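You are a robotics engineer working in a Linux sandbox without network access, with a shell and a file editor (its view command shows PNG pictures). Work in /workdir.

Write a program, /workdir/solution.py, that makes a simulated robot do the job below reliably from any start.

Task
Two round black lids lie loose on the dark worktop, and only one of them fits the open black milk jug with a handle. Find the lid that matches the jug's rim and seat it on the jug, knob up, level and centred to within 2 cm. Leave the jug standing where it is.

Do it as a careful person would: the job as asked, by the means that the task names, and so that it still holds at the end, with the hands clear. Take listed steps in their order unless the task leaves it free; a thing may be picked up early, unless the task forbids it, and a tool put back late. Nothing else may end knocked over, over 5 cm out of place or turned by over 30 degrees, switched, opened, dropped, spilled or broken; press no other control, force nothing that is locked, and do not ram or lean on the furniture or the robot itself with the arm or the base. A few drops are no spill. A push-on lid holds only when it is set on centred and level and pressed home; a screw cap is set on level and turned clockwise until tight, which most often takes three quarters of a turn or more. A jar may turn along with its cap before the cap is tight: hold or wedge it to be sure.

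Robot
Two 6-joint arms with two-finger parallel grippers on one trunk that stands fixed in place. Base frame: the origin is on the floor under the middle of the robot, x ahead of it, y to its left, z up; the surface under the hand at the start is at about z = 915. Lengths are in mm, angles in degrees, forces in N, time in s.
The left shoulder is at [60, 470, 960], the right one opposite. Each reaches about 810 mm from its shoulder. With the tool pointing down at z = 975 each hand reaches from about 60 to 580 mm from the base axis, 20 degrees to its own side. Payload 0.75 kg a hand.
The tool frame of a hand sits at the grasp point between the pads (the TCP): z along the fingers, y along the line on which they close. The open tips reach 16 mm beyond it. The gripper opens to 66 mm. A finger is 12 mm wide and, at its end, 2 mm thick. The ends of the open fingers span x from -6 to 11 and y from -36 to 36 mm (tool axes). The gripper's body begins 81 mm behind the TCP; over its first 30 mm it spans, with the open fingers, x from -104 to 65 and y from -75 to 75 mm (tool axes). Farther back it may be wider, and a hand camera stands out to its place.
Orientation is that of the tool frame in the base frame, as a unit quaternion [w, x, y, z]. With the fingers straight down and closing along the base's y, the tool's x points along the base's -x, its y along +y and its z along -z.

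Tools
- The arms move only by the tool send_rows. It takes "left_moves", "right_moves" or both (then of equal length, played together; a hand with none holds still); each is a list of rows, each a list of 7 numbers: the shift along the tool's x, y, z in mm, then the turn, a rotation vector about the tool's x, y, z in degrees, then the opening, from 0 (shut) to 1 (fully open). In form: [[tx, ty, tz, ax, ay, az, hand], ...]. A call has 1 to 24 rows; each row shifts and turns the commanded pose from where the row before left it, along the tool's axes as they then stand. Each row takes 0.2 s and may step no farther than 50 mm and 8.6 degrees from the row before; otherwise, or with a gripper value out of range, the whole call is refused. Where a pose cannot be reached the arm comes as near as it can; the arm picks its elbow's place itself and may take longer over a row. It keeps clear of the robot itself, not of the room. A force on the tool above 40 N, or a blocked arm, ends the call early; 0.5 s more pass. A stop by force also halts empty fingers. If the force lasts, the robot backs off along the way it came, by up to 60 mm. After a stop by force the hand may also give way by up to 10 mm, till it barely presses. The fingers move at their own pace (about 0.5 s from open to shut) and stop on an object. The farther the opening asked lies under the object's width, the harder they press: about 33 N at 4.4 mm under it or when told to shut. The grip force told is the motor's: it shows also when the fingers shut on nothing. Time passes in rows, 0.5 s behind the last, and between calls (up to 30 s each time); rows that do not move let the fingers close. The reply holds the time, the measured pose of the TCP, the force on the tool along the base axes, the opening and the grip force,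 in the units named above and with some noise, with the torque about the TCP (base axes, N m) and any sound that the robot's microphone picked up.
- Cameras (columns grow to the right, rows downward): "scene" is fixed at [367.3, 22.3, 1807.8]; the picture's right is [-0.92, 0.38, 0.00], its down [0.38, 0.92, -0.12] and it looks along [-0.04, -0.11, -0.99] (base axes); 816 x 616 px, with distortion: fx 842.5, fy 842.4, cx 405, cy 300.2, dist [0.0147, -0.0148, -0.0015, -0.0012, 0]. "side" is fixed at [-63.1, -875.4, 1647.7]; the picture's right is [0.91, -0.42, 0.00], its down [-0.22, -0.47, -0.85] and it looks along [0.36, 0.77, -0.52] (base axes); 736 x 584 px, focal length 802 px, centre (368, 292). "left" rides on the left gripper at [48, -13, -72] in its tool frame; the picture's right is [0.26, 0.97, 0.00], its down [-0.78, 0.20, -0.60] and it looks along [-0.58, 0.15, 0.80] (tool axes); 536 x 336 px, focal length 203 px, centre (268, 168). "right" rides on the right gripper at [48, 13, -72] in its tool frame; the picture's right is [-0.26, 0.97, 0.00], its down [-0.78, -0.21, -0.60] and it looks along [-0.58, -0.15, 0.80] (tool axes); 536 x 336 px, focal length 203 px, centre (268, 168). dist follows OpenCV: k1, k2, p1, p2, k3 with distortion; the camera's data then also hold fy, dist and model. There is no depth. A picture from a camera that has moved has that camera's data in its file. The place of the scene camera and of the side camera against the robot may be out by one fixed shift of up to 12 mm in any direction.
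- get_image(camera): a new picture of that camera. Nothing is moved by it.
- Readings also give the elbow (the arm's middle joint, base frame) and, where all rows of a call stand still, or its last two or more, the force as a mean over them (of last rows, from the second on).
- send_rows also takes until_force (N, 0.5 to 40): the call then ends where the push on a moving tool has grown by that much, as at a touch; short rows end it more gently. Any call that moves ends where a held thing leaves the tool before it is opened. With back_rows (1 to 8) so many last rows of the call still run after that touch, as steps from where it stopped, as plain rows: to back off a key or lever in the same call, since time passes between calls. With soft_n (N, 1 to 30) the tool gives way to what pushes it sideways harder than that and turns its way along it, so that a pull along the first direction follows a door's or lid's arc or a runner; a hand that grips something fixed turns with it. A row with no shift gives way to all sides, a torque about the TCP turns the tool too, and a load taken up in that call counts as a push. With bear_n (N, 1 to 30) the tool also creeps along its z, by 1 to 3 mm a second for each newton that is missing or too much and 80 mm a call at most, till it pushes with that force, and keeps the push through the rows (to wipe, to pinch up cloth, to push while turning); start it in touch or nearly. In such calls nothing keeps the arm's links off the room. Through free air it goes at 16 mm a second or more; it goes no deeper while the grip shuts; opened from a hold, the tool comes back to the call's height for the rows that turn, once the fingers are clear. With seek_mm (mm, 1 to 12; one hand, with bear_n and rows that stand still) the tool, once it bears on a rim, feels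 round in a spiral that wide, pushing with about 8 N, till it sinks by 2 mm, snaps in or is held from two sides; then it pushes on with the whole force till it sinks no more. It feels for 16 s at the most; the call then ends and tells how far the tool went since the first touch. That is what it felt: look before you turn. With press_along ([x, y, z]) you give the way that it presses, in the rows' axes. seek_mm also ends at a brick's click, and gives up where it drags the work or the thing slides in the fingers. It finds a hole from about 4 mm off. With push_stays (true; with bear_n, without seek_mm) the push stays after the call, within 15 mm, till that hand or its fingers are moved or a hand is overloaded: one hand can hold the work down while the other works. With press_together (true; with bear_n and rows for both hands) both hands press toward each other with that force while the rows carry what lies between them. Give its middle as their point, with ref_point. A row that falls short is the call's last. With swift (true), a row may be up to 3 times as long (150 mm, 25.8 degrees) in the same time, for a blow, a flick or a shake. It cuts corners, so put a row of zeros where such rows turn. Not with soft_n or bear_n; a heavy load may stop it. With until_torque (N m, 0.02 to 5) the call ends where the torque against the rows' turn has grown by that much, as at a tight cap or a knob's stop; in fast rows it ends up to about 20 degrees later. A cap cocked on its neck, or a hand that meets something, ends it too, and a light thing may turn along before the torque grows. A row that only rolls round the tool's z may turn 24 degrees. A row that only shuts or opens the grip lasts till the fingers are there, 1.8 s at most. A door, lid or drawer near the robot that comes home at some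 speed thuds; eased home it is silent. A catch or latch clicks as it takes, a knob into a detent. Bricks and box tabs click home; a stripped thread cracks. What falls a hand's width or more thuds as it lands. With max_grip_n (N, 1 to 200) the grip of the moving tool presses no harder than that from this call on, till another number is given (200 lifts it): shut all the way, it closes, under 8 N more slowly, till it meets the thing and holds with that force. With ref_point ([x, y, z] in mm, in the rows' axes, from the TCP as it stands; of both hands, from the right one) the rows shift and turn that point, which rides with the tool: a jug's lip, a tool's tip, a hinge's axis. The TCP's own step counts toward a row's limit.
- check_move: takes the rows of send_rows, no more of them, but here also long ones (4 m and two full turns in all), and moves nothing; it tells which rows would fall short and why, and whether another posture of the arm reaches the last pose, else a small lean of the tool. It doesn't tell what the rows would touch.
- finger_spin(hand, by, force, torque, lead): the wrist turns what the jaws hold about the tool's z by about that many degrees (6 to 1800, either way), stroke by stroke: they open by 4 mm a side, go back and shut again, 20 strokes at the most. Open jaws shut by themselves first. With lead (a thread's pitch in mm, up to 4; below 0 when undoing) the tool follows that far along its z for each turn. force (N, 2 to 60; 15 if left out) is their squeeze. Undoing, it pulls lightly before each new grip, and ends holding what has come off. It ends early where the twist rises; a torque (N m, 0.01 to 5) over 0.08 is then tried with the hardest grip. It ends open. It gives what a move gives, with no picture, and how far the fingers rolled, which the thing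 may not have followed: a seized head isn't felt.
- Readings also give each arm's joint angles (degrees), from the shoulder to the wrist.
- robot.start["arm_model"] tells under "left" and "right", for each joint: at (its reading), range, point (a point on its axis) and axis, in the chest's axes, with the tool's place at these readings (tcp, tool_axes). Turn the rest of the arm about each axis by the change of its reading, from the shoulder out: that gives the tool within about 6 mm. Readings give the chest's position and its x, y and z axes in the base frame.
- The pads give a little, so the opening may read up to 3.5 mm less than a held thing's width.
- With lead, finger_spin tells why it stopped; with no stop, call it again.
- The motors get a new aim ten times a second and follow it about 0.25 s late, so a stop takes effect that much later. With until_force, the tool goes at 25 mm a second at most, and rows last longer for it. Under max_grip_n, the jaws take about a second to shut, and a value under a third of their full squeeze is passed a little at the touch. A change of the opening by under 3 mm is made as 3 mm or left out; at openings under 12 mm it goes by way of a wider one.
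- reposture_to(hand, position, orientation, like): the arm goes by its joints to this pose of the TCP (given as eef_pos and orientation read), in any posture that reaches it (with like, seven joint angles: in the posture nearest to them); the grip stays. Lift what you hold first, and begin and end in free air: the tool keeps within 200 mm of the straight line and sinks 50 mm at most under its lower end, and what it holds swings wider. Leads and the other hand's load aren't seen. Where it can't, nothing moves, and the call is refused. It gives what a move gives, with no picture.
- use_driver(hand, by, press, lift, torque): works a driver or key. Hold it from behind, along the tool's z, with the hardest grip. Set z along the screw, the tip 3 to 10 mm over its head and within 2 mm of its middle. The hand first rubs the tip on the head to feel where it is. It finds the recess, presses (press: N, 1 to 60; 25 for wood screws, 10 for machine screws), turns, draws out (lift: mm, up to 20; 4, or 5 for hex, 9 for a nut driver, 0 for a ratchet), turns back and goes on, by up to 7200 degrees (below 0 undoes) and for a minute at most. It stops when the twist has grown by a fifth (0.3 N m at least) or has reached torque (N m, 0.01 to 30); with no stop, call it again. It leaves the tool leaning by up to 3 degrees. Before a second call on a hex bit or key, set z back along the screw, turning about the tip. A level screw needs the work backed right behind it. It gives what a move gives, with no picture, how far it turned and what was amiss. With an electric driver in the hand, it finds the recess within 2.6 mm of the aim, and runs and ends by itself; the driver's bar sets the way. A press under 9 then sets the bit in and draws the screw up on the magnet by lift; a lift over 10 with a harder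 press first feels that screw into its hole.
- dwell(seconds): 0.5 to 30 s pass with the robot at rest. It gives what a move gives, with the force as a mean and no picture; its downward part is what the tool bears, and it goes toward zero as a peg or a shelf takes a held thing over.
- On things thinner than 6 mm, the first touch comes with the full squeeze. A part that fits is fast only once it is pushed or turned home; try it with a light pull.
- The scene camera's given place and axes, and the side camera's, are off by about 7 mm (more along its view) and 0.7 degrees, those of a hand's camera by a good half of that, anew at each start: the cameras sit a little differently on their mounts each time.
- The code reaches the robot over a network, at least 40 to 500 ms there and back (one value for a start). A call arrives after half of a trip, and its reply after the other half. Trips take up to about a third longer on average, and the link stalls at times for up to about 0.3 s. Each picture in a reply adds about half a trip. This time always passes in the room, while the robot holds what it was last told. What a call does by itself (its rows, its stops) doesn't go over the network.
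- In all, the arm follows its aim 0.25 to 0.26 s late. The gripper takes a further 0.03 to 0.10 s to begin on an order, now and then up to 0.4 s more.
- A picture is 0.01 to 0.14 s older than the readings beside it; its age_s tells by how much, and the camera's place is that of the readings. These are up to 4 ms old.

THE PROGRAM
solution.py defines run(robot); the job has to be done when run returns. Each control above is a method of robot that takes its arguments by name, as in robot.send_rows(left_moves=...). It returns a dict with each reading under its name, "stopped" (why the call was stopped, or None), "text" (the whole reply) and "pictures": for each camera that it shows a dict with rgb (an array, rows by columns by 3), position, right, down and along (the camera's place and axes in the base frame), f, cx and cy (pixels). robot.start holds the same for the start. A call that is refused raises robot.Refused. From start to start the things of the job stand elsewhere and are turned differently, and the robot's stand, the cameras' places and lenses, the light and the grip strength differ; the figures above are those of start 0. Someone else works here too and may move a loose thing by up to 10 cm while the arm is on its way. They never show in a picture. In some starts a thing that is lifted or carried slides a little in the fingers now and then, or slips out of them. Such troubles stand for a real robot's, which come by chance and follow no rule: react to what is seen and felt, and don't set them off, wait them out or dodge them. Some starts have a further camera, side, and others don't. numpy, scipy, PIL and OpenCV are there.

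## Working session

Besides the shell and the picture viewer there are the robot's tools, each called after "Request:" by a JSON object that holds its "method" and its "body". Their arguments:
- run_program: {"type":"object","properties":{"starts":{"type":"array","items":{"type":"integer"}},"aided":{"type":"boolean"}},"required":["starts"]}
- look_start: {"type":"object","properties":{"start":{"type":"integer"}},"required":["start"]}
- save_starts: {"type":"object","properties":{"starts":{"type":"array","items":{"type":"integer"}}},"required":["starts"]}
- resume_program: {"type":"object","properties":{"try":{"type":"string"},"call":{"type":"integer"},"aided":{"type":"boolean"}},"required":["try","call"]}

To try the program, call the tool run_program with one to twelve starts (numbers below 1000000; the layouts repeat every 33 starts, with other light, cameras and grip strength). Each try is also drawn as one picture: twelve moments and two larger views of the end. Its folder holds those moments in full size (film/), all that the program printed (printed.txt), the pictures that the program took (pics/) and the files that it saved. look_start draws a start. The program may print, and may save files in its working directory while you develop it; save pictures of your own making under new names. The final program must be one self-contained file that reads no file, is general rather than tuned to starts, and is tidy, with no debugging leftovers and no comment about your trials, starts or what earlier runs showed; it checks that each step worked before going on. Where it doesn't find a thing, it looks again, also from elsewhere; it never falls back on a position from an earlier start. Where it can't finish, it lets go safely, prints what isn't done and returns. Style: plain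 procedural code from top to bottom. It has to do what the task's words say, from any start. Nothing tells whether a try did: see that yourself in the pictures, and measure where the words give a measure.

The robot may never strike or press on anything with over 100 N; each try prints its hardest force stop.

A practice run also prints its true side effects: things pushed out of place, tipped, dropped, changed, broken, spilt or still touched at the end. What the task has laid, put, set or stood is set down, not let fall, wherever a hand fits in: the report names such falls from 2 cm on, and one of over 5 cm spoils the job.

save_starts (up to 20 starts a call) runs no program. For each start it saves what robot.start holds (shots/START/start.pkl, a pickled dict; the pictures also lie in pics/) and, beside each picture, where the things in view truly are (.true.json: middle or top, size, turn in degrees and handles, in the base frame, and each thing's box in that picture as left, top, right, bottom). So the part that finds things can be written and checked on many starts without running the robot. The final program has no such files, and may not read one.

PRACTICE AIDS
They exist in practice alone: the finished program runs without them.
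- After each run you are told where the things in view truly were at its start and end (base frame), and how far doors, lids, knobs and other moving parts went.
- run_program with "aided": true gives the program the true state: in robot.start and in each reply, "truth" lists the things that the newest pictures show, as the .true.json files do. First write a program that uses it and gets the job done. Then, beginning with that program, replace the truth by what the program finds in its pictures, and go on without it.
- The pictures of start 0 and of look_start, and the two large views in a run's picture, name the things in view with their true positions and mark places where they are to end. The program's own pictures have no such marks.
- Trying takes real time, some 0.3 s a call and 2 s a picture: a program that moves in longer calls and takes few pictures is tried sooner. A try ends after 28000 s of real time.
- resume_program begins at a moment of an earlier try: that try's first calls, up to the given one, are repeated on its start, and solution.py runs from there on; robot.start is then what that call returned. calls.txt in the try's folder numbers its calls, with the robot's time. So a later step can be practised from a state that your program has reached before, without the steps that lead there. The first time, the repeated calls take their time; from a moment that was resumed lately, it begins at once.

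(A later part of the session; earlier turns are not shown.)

View /tmp/sc0.png

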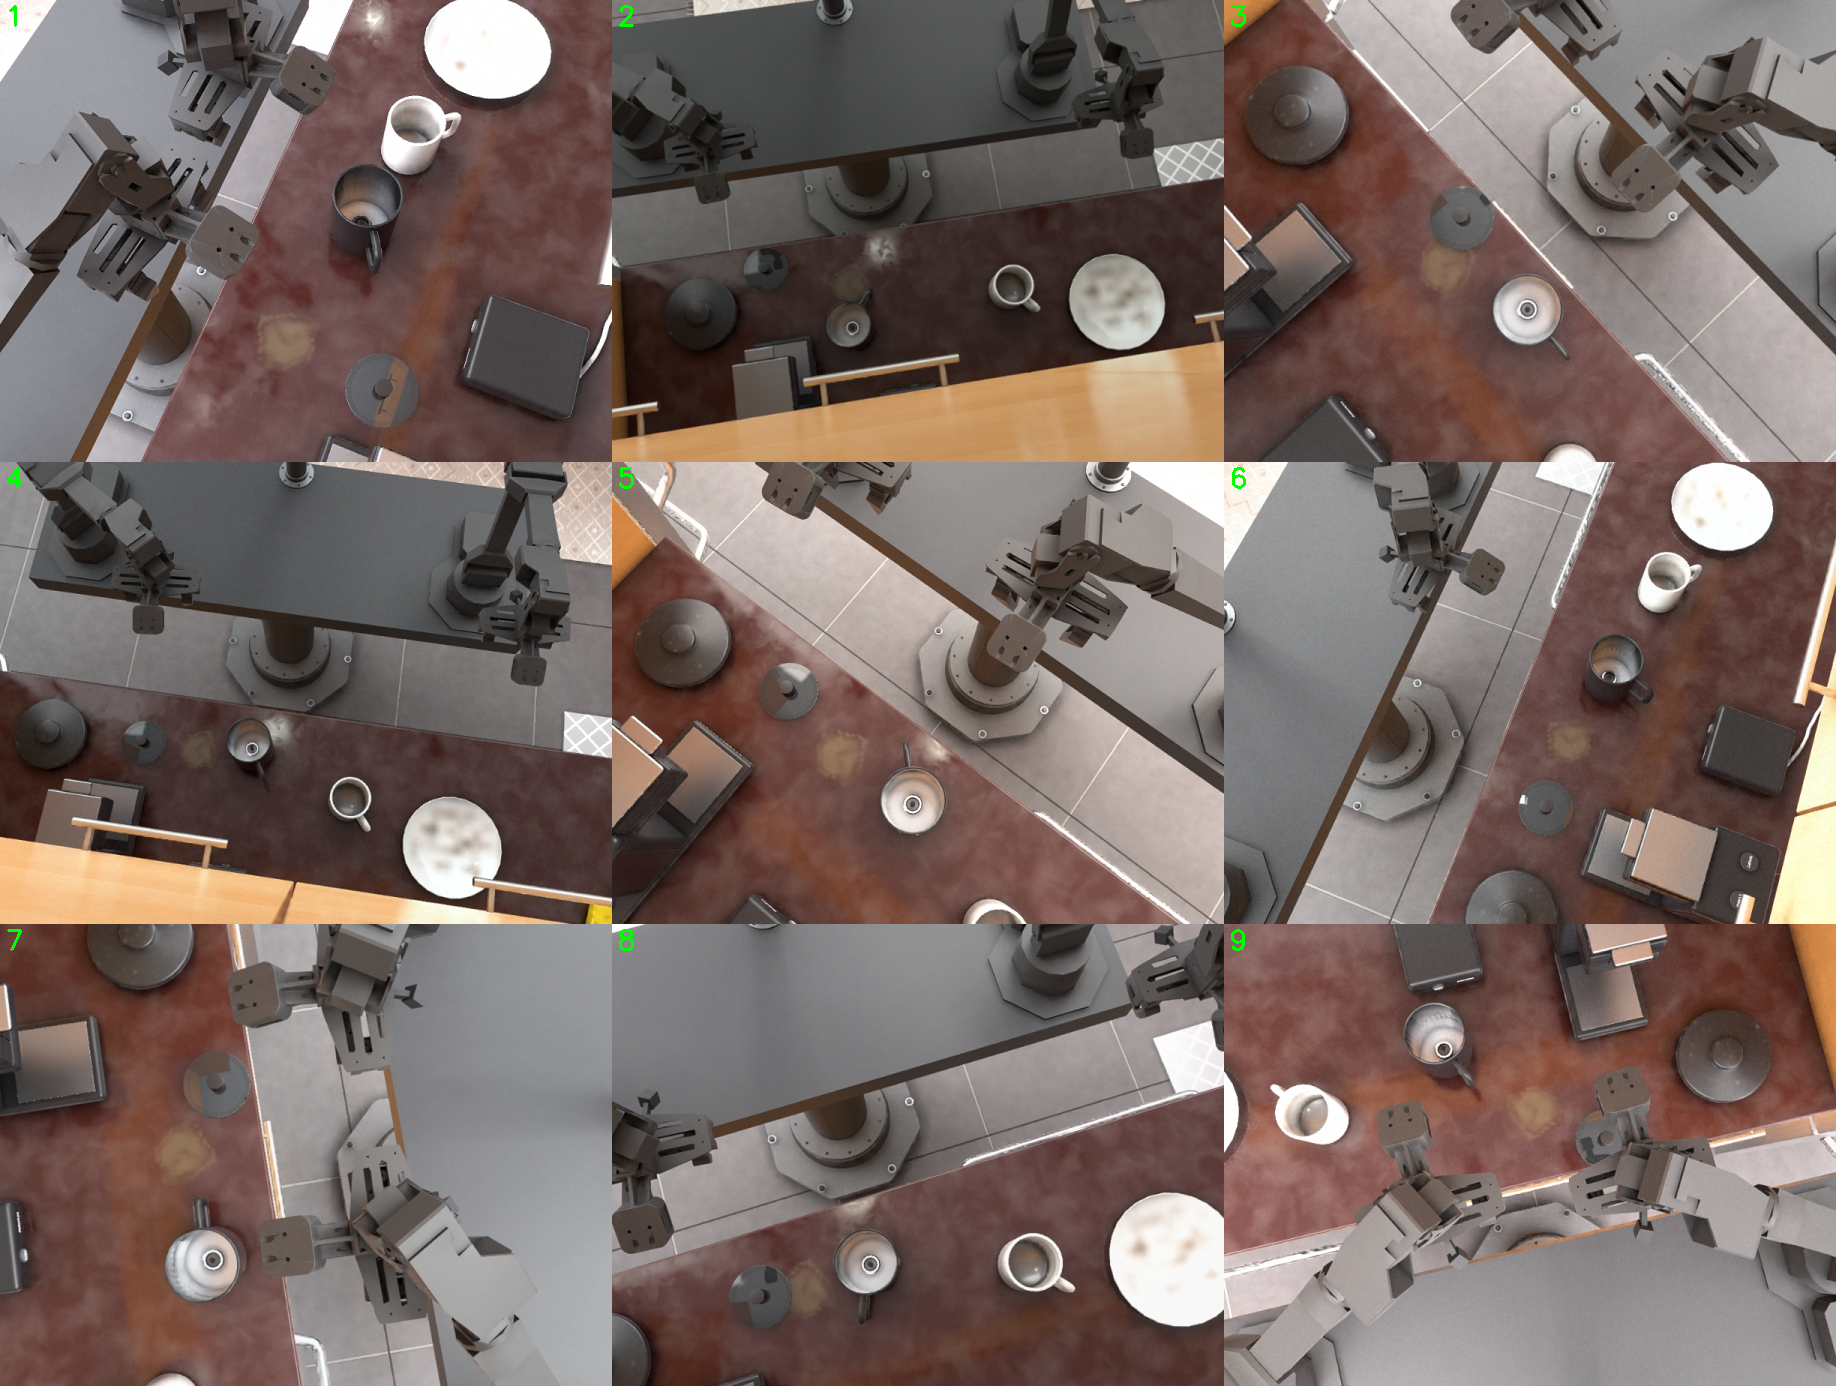

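View /tmp/sc1.png

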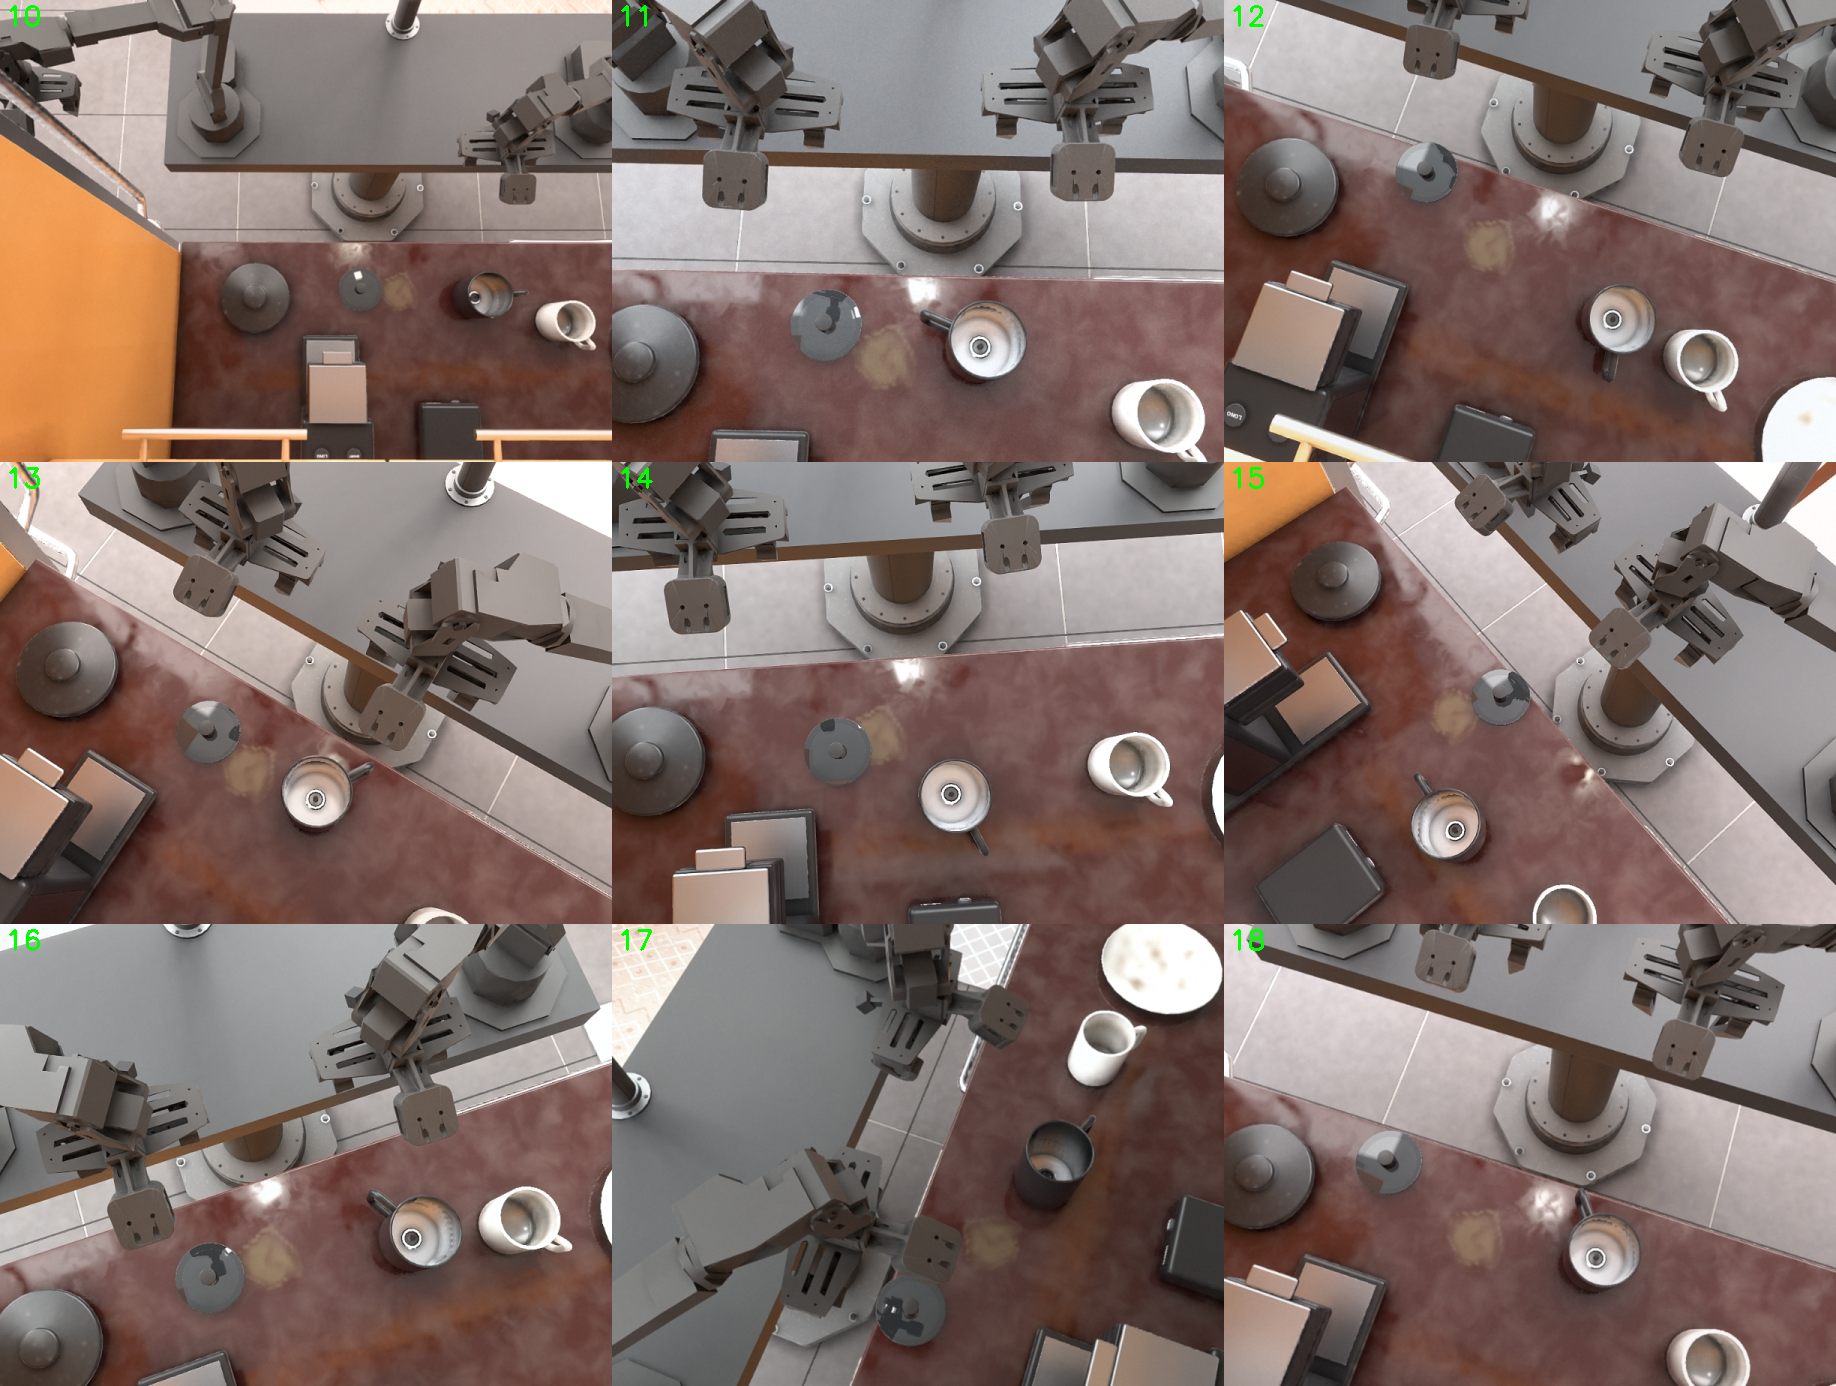

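View /tmp/sd0.png

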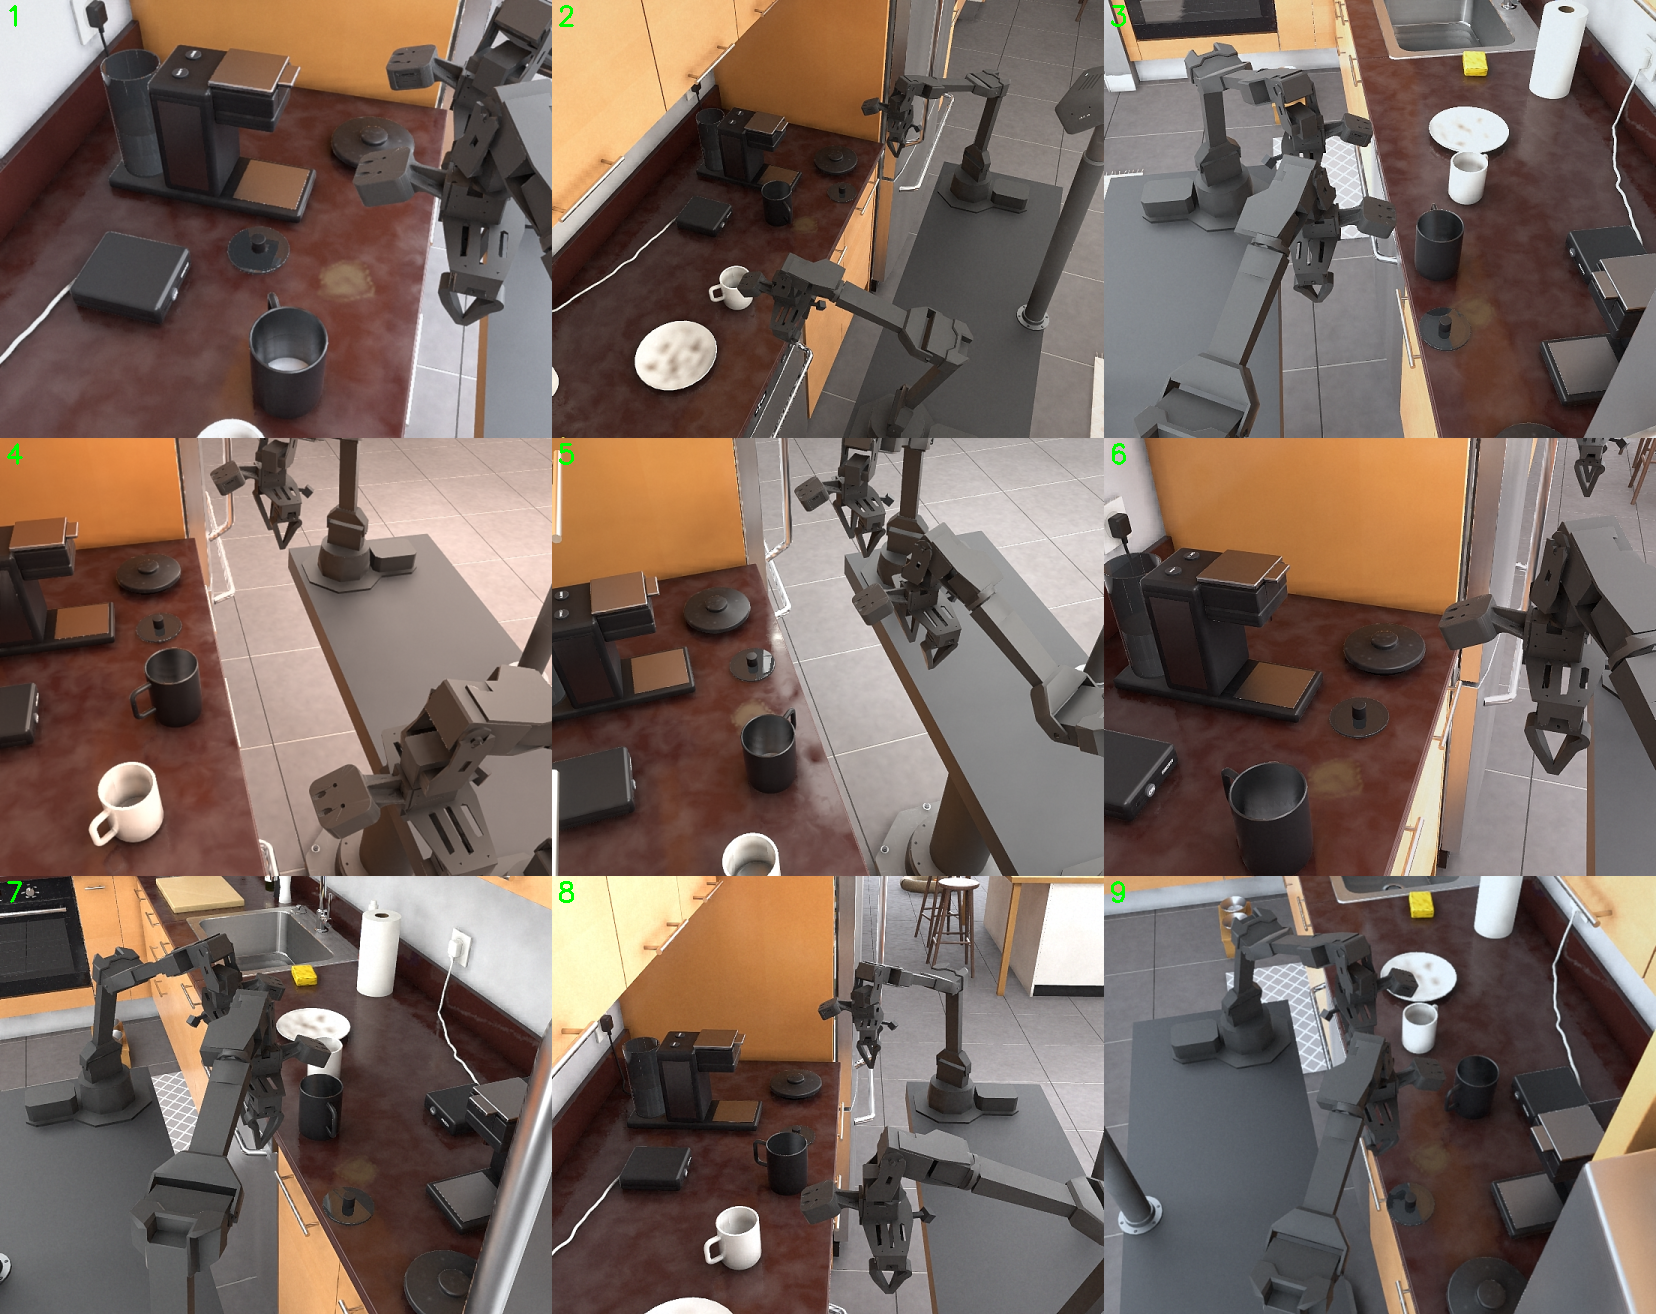

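```bash
cd /workdir; cat > crop.py <<'E'
import pickle,sys,json,numpy as np,cv2
def crops(name,cam,ids,out,S=300,cols=6):
    ims=[]
    for i in ids:
        s=pickle.load(open(f'shots/{i}/start.pkl','rb'))
        T={t['name']:t for t in json.load(open(f'shots/{i}/pics/000_{cam}.true.json'))['things']}
        if name not in T or 'box' not in T[name]: continue
        l,t,r,b=T[name]['box']; c=((l+r)/2,(t+b)/2); h=max(r-l,b-t)*0.6
        k=S/(2*h)
        M=np.array([[k,0,S/2-k*c[0]],[0,k,S/2-k*c[1]]])
        im=cv2.warpAffine(s['pictures'][cam]['rgb'][:,:,::-1].copy(),M,(S,S),flags=cv2.INTER_CUBIC)
        im=(255*(im/255.)**0.6).astype(np.uint8)
        cv2.putText(im,str(i),(5,25),0,0.7,(0,255,0),2); ims.append(im)
    while len(ims)%cols: ims.append(ims[0]*0)
    cv2.imwrite(out,np.vstack([np.hstack(ims[k:k+cols]) for k in range(0,len(ims),cols)]))
crops('frother lid','side',range(12),'/tmp/a.png',S=360,cols=4)
E
python3 crop.py
cat > reach.py <<'E'
import pickle,json,glob,os,numpy as np
for i in range(33):
    T={}
    for f in glob.glob(f'shots/{i}/pics/*.true.json'):
        for t in json.load(open(f))['things']: T[t['name']]=t
    l=np.array(T['frother lid']['centre'][:2]); j=T['frother jug']; a=np.radians(j['yaw']); j=np.array(j['centre'][:2])-21*np.array([np.cos(a),np.sin(a)])
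    R=np.array([60,-470]);L=np.array([60,470]); n=np.linalg.norm
    print(i,l,j.round(),'right %d %d  left %d %d  apart %d'%(n(l-R),n(j-R),n(l-L),n(j-L),n(l-j)), 'base',T.get('frother button',{}).get('centre'),'mug',T.get('used mug',{}).get('centre'),'caplid',T.get('capsule lid',{}).get('centre'))
E
python3 reach.py
```

```text
0 [ 362. -175.] [500. -35.] right 422 619  left 712 669  apart 196 base [623.0, 55.0, 935.0] mug [473.0, 291.0, 961.0] caplid [578.0, -200.0, 1147.0]
1 [536. -66.] [436. 140.] right 624 716  left 716 499  apart 229 base [623.0, 55.0, 935.0] mug [473.0, 291.0, 961.0] caplid [578.0, -200.0, 1147.0]
2 [ 437. -220.] [588. -54.] right 452 672  left 786 744  apart 224 base None mug [573.0, 291.0, 961.0] caplid [678.0, -200.0, 1147.0]
3 [483. -35.] [502. 126.] right 606 741  left 658 559  apart 162 base None mug None caplid None
4 [ 549. -215.] [530.  16.] right 551 676  left 841 652  apart 232 base None mug [623.0, 241.0, 961.0] caplid [728.0, -250.0, 1147.0]
5 [ 518. -177.] [539.  86.] right 543 733  left 792 613  apart 263 base None mug [623.0, 291.0, 961.0] caplid [728.0, -200.0, 1147.0]
6 [ 550. -125.] [575. 134.] right 599 793  left 770 615  apart 259 base None mug None caplid None
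7 [ 436. -136.] [476. 102.] right 502 707  left 713 555  apart 241 base None mug [573.0, 291.0, 961.0] caplid [678.0, -200.0, 1147.0]
8 [ 486. -164.] [490.   7.] right 524 641  left 763 631  apart 170 base None mug [573.0, 241.0, 961.0] caplid [678.0, -250.0, 1147.0]
9 [ 326. -147.] [524.  69.] right 418 711  left 671 613  apart 292 base [623.0, 55.0, 935.0] mug [473.0, 291.0, 961.0] caplid [578.0, -200.0, 1147.0]
10 [ 491. -134.] [509. 111.] right 546 734  left 742 575  apart 245 base None mug [573.0, 291.0, 961.0] caplid None
11 [ 456. -177.] [481.  24.] right 492 649  left 758 613  apart 202 base None mug [573.0, 241.0, 961.0] caplid [678.0, -250.0, 1147.0]
12 [ 422. -124.] [544. 206.] right 500 831  left 695 551  apart 352 base None mug [573.0, 341.0, 961.0] caplid [678.0, -150.0, 1147.0]
13 [ 430. -129.] [433.  55.] right 503 643  left 704 557  apart 183 base [673.0, 55.0, 935.0] mug [523.0, 291.0, 961.0] caplid [628.0, -200.0, 1147.0]
14 [ 514. -104.] [583.  48.] right 583 736  left 731 671  apart 167 base None mug [573.0, 291.0, 961.0] caplid [678.0, -200.0, 1147.0]
15 [425. -24.] [604.  95.] right 576 784  left 614 660  apart 214 base None mug [573.0, 291.0, 961.0] caplid [678.0, -200.0, 1147.0]
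16 [ 394. -132.] [434. 146.] right 475 720  left 688 494  apart 280 base [623.0, 55.0, 935.0] mug [473.0, 291.0, 961.0] caplid [578.0, -200.0, 1147.0]
17 [ 374. -177.] [492.  66.] right 429 688  left 719 591  apart 269 base [673.0, 55.0, 935.0] mug [523.0, 291.0, 961.0] caplid [628.0, -200.0, 1147.0]
18 [ 485. -200.] [524. 116.] right 503 747  left 793 583  apart 318 base None mug [623.0, 291.0, 961.0] caplid None
19 [ 459. -205.] [630.  -3.] right 478 737  left 784 741  apart 264 base None mug [573.0, 291.0, 961.0] caplid [678.0, -200.0, 1147.0]
20 [ 457. -104.] [611.   2.] right 539 725  left 697 722  apart 187 base None mug [573.0, 291.0, 961.0] caplid [678.0, -200.0, 1147.0]
21 [496. -45.] [447.  98.] right 608 687  left 674 537  apart 150 base [623.0, 55.0, 935.0] mug [473.0, 291.0, 961.0] caplid [578.0, -200.0, 1147.0]
22 [320. -84.] [531.  53.] right 465 704  left 611 628  apart 251 base [623.0, 55.0, 935.0] mug [473.0, 291.0, 961.0] caplid [578.0, -200.0, 1147.0]
23 [463. -99.] [636. -42.] right 547 717  left 697 770  apart 181 base None mug [573.0, 291.0, 961.0] caplid [678.0, -200.0, 1147.0]
24 [524. -43.] [661.  86.] right 630 818  left 691 713  apart 188 base None mug [623.0, 291.0, 961.0] caplid None
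25 [ 478. -191.] [434.  63.] right 502 650  left 782 552  apart 257 base None mug [573.0, 291.0, 961.0] caplid [678.0, -200.0, 1147.0]
26 [ 462. -132.] [520.  42.] right 525 688  left 723 627  apart 183 base None mug [573.0, 291.0, 961.0] caplid [678.0, -200.0, 1147.0]
27 [ 477. -212.] [439.  79.] right 490 667  left 799 544  apart 293 base None mug [573.0, 291.0, 961.0] caplid [678.0, -200.0, 1147.0]
28 [ 511. -128.] [458. 134.] right 566 723  left 749 521  apart 266 base None mug [573.0, 341.0, 961.0] caplid None
29 [510. -82.] [640. 119.] right 594 826  left 712 678  apart 239 base None mug [573.0, 291.0, 961.0] caplid [678.0, -200.0, 1147.0]
30 [529. -96.] [529. 107.] right 599 742  left 735 593  apart 202 base None mug [623.0, 291.0, 961.0] caplid None
31 [392. -37.] [509.  71.] right 545 703  left 606 601  apart 159 base None mug [523.0, 291.0, 961.0] caplid [628.0, -200.0, 1147.0]
32 [429. -43.] [450. 117.] right 564 704  left 631 525  apart 161 base None mug [573.0, 291.0, 961.0] caplid None
```

View /tmp/a.png

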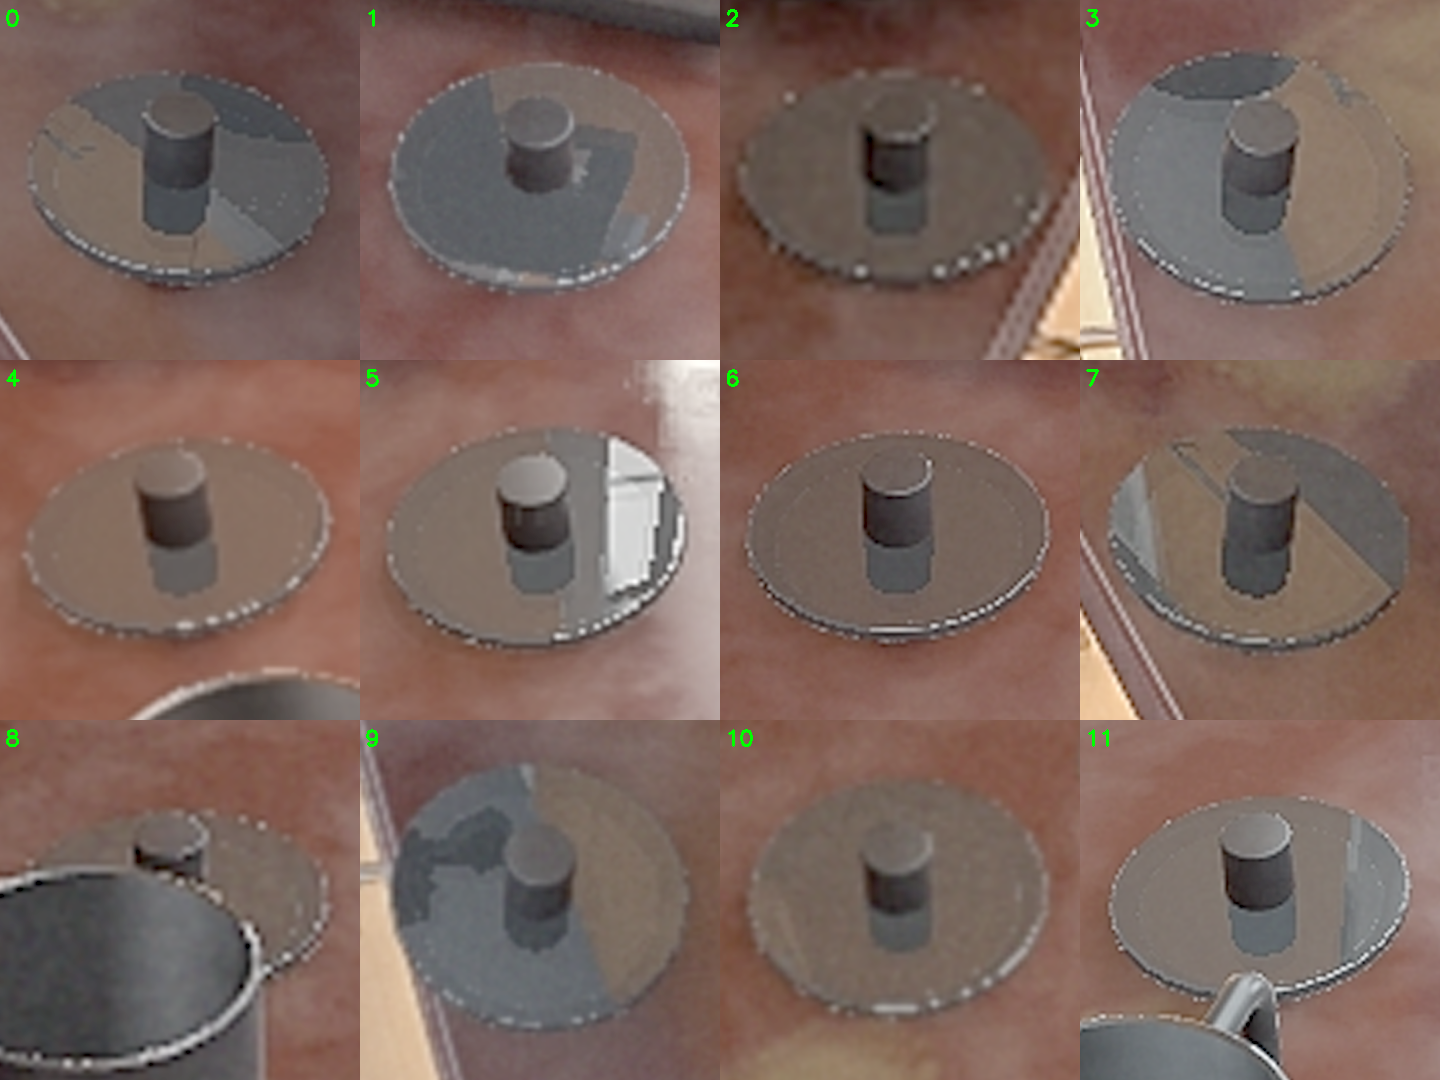

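```bash
cd /workdir; mkdir -p dev; cat > dev/lib.py <<'E'
import numpy as np, pickle, json
from scipy.spatial.transform import Rotation as Rot
np.set_printoptions(precision=1,suppress=True,linewidth=200)
SH={'left':np.array([60,470,960.]),'right':np.array([60,-470,960.])}
def pose(r,h):
    w,x,y,z=r[h+'_orientation']
    return np.array(r[h+'_eef_pos'],float),Rot.from_quat([x,y,z,w]).as_matrix()
def toolR(az,t,roll=0):
    return (Rot.from_euler('z',az,degrees=True)*Rot.from_euler('y',180-t,degrees=True)*Rot.from_euler('z',roll,degrees=True)).as_matrix()
def azim(h,p): 
    d=np.array(p[:2])-SH[h][:2]; return np.degrees(np.arctan2(d[1],d[0]))
def rows_to(p0,R0,p1,R1,g,step=30,ang=7):
    rv=Rot.from_matrix(R0.T@R1).as_rotvec(degrees=True)
    n=int(max(1,np.ceil(np.linalg.norm(p1-p0)/step),np.ceil(np.linalg.norm(rv)/ang)))
    rows=[];R=R0
    for k in range(n):
        rows.append([*map(float,R.T@(p1-p0)/n),*map(float,rv/n),float(g)])
        R=R@Rot.from_rotvec(rv/n,degrees=True).as_matrix()
    return rows
class S: pass
def show(r,h,tag=''):
    p,R=pose(r,h)
    print(tag,'t',r['time'],p,'z-axis tilt %.1f'%np.degrees(np.arccos(-R[2,2])),'F',r[h+'_contact_force'],'gap',r[h+'_finger_gap'],r[h+'_gripper_force'],'q',r[h+'_joint angles'],r['stopped'],list(r.get('pictures',{})))
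def move(robot,h,p1,R1,g,step=30,ang=7,tag='',**kw):
    p0,R0=pose(S.r,h)
    p1=np.array(p1,float)
    rows=rows_to(p0,R0,p1,R1,g,step,ang)
    for k in range(0,len(rows),24):
        S.r=robot.send_rows(**{h+'_moves':rows[k:k+24]},**kw)
        if S.r['stopped']: break
    p,R=pose(S.r,h)
    show(S.r,h,tag); print('     err',p-p1,Rot.from_matrix(R@R1.T).as_rotvec(degrees=True))
    return S.r
def truth(r,name):
    for t in r.get('truth',[]) if isinstance(r.get('truth'),list) else r['truth']['things']:
        if t['name']==name: return t
E
cat > dev/e1.py <<'E'
def run(robot):
    S.r=robot.start
    print(type(S.r['truth']), str(S.r['truth'])[:600])
    h='right'
    lid=np.array(truth(S.r,'frother lid')['centre']); jug=np.array(truth(S.r,'frother whisk')['centre'])
    az=azim(h,lid); t=35
    R=toolR(az,t); z=R[:,2]
    K=np.array([lid[0],lid[1],946.])
    move(robot,h,K+[0,0,120]-z*40,R,1); print(S.r['text']); print(S.r.keys())
    move(robot,h,K+[0,0,120]-z*40,R,1)
    r=robot.get_image(camera=h); print(r.keys(), r['text'])
    move(robot,h,K+[0,0,50]-z*30,R,1)
    move(robot,h,K+[0,0,50]-z*30,R,1)
    robot.get_image(camera=h)
    move(robot,h,K+[0,0,20],R,1,step=10)
    move(robot,h,K+[0,0,20],R,1,step=10)
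    robot.get_image(camera=h); robot.get_image(camera='side')
    move(robot,h,K+[0,0,-15],R,1,step=4,until_force=5,tag='touch'); print(S.r['text'])
    robot.get_image(camera=h); robot.get_image(camera='side')
    p,_=pose(S.r,h)
    move(robot,h,p+[0,0,3],R,1)
    S.r=robot.send_rows(right_moves=[[0,0,0,0,0,0,0]]); show(S.r,h,'shut')
    robot.get_image(camera=h); print(truth(robot.get_image(camera='side'),'frother lid'))
    move(robot,h,K+[0,0,140],R,0)
    robot.get_image(camera=h); print(truth(robot.get_image(camera='side'),'frother lid'))
    R=toolR(azim(h,jug),t)
    J=np.array([jug[0],jug[1],1046.])
    move(robot,h,J+[0,0,35],R,0)
    move(robot,h,J+[0,0,35],R,0)
    robot.get_image(camera=h); robot.get_image(camera='scene'); l=truth(robot.get_image(camera='side'),'frother lid'); print(l)
    for k in range(3):
        p,_=pose(S.r,h)
        move(robot,h,p+[jug[0]-l['centre'][0],jug[1]-l['centre'][1],1050-l['centre'][2]],R,0)
        l=truth(robot.get_image(camera='side'),'frother lid'); print(l)
    robot.get_image(camera=h)
    p,_=pose(S.r,h)
    move(robot,h,p+[0,0,-35],R,0,step=4,until_force=5,tag='seat')
    robot.get_image(camera=h); l=truth(robot.get_image(camera='side'),'frother lid'); print(l)
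    S.r=robot.send_rows(right_moves=[[0,0,0,0,0,0,.8]]); show(S.r,h,'open')
    p,R=pose(S.r,h)
    move(robot,h,p+[0,0,40]-R[:,2]*60,R,.8)
    robot.get_image(camera=h); l=truth(robot.get_image(camera='side'),'frother lid'); print(l)
E
cat dev/lib.py dev/e1.py > solution.py
```

```text
(no output)
```

Request:
{"method": "run_program", "body": {"starts": [0], "aided": true}}

```text
start 0: the program ran to its end; ended at 25 s after 39 calls; force stops 0; side effects: none; picture: runs/003_start0/film.png
truly, at the start (base frame, mm): frother lid middle [362.0, -175.0, 932.0], turned 5.0 degrees; frother jug middle [520.0, -42.0, 970.0], turned -20.0 degrees; capsule lid middle [578.0, -200.0, 1147.0], turned to -0.0 degrees (shut 0.0, open 100.0); blender lid middle [410.0, -360.0, 934.0], turned 0.0 degrees; frother whisk middle [500.0, -35.0, 929.0], turned to 0.0 degrees (shut 0.0, open 360.0); used mug middle [473.0, 291.0, 961.0], turned 40.0 degrees; dishwasher rinse button middle [298.0, 310.0, 830.0], slid to -0.0 (shut 0.0, open 2.0); frother button middle [623.0, 55.0, 935.0], slid to -0.0 (shut 0.0, open 2.0); capsule coffee machine middle [658.0, -200.0, 1027.0], turned -90.0 degrees; dishwasher wash button middle [298.0, 360.0, 830.0], slid to -0.0 (shut 0.0, open 2.0)
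truly, at the end (base frame, mm): frother lid middle [501.0, -35.0, 1036.0], turned 10.0 degrees; frother jug middle [519.0, -42.0, 970.0], turned -20.0 degrees; capsule lid middle [578.0, -200.0, 1147.0], turned to -0.0 degrees (shut 0.0, open 100.0); capsule coffee machine middle [658.0, -200.0, 1027.0], turned -90.0 degrees; frother button middle [623.0, 55.0, 935.0], slid to -0.0 (shut 0.0, open 2.0); milk frother middle [693.0, 40.0, 935.0], turned -90.0 degrees; used mug middle [473.0, 291.0, 961.0], turned 40.0 degrees; water tank middle [772.0, -200.0, 1032.0], turned -90.0 degrees; blender lid middle [410.0, -360.0, 934.0], turned 0.0 degrees; dishwasher rinse button middle [298.0, 310.0, 830.0], slid to -0.0 (shut 0.0, open 2.0); dishwasher wash button middle [298.0, 360.0, 830.0], slid to -0.0 (shut 0.0, open 2.0)
truly, parts that move: capsule lid turns from 0 (shut) to 100 (open) degrees: -0 at the start, -0 to -0 on the way, -0 at the end; frother whisk turns from 0 (shut) to 360 (open) degrees: 0 at the start, 0 to 0 on the way, 0 at the end; dishwasher rinse button slides from 0 (shut) to 2 (open) mm: -0 at the start, -0 to -0 on the way, -0 at the end; frother button slides from 0 (shut) to 2 (open) mm: -0 at the start, -0 to -0 on the way, -0 at the end; dishwasher wash button slides from 0 (shut) to 2 (open) mm: -0 at the start, -0 to -0 on the way, -0 at the end
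lid', 'centre': [362.0, -176.0, 1061.0], 'size': [94.0, 94.0, 34.0], 'yaw': 6.0, 'tilt': 0, 'foot_top_z': [1043.0, 1078.0]}
 t 16.6 [ 498.4  -35.2 1102.9] z-axis tilt 36.3 F [-14.6, -14.3, -7.8] gap 20.8 33.1 q [44.8, 32.3, 0.0, 41.8, -0.1, 69.7, 0.0] None []
     err [-1.6 -0.2 21.9] [ 0.8 -0.9  0.1]
 t 17.4 [ 500.   -33.8 1081.6] z-axis tilt 35.3 F [7.4, 8.2, 8.0] gap 20.8 32.6 q [44.8, 32.3, 0.0, 45.6, -0.1, 66.8, 0.0] None []
     err [0.  1.2 0.6] [ 0.2 -0.2  0. ]
{'name': 'frother lid', 'centre': [502.0, -36.0, 1068.0], 'size': [94.0, 94.0, 34.0], 'yaw': 7.0, 'tilt': 1, 'foot_top_z': [1049.0, 1086.0]}
 t 18.4 [ 501.   -33.  1054.4] z-axis tilt 34.4 F [19.6, 18.9, 12.6] gap 20.8 32.9 q [44.8, 32.2, 0.0, 50.6, -0.1, 62.8, 0.0] None []
     err [ 3.  -0.2 -9.2] [-0.5  0.3  0.1]
{'name': 'frother lid', 'centre': [504.0, -35.0, 1042.0], 'size': [94.0, 94.0, 34.0], 'yaw': 7.0, 'tilt': 2, 'foot_top_z': [1023.0, 1061.0]}
 t 19.3 [ 499.9  -33.  1054.5] z-axis tilt 34.3 F [17.3, 15.0, 4.4] gap 20.8 33.3 q [44.8, 32.1, 0.0, 50.7, -0.1, 62.8, 0.0] None []
     err [ 2.9  0.  -7.9] [-0.5  0.5  0.1]
{'name': 'frother lid', 'centre': [502.0, -35.0, 1041.0], 'size': [94.0, 94.0, 34.0], 'yaw': 7.0, 'tilt': 2, 'foot_top_z': [1023.0, 1060.0]}
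 t 20.4 [ 496.4  -33.2 1054. ] z-axis tilt 33.7 F [17.2, 15.4, 3.0] gap 20.8 33.1 q [45.1, 31.8, 0.0, 51.2, -0.2, 63.3, 0.4] None []
     err [-1.5 -0.2 -9.5] [-0.8  1.   0.1]
{'name': 'frother lid', 'centre': [499.0, -35.0, 1042.0], 'size': [94.0, 94.0, 34.0], 'yaw': 7.0, 'tilt': 1, 'foot_top_z': [1024.0, 1061.0]}
seat t 22.6 [ 495.7  -31.9 1049.8] z-axis tilt 36.6 F [6.8, 6.3, 4.8] gap 20.8 33.1 q [45.3, 29.4, 0.0, 57.2, -0.5, 56.9, 0.5] stopped in row 7 (right hand): the force on the tool changed by as much as was asked; the commanded pose now lies on the row's line, as far along as the tool got []
     err [-0.7  1.3 30.8] [ 1.1 -1.2  0.1]
{'name': 'frother lid', 'centre': [499.0, -34.0, 1037.0], 'size': [94.0, 94.0, 34.0], 'yaw': 8.0, 'tilt': 1, 'foot_top_z': [1019.0, 1055.0]}
open t 23.8 [ 493.8  -30.4 1050. ] z-axis tilt 36.7 F [15.4, 16.5, 10.4] gap 52.5 0.0 q [45.5, 29.3, 0.0, 57.3, -0.4, 56.7, 0.5] None []
 t 25.1 [ 469.4  -55.4 1118.3] z-axis tilt 34.8 F [-0.5, 0.0, -8.2] gap 52.8 0.0 q [45.5, 24.2, 0.0, 51.7, -0.4, 69.3, 0.5] None []
     err [  1.    0.3 -19.8] [-1.3  1.3 -0.1]
{'name': 'frother lid', 'centre': [501.0, -35.0, 1036.0], 'size': [94.0, 94.0, 34.0], 'yaw': 10.0, 'tilt': 0, 'foot_top_z': [1019.0, 1053.0]}
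```

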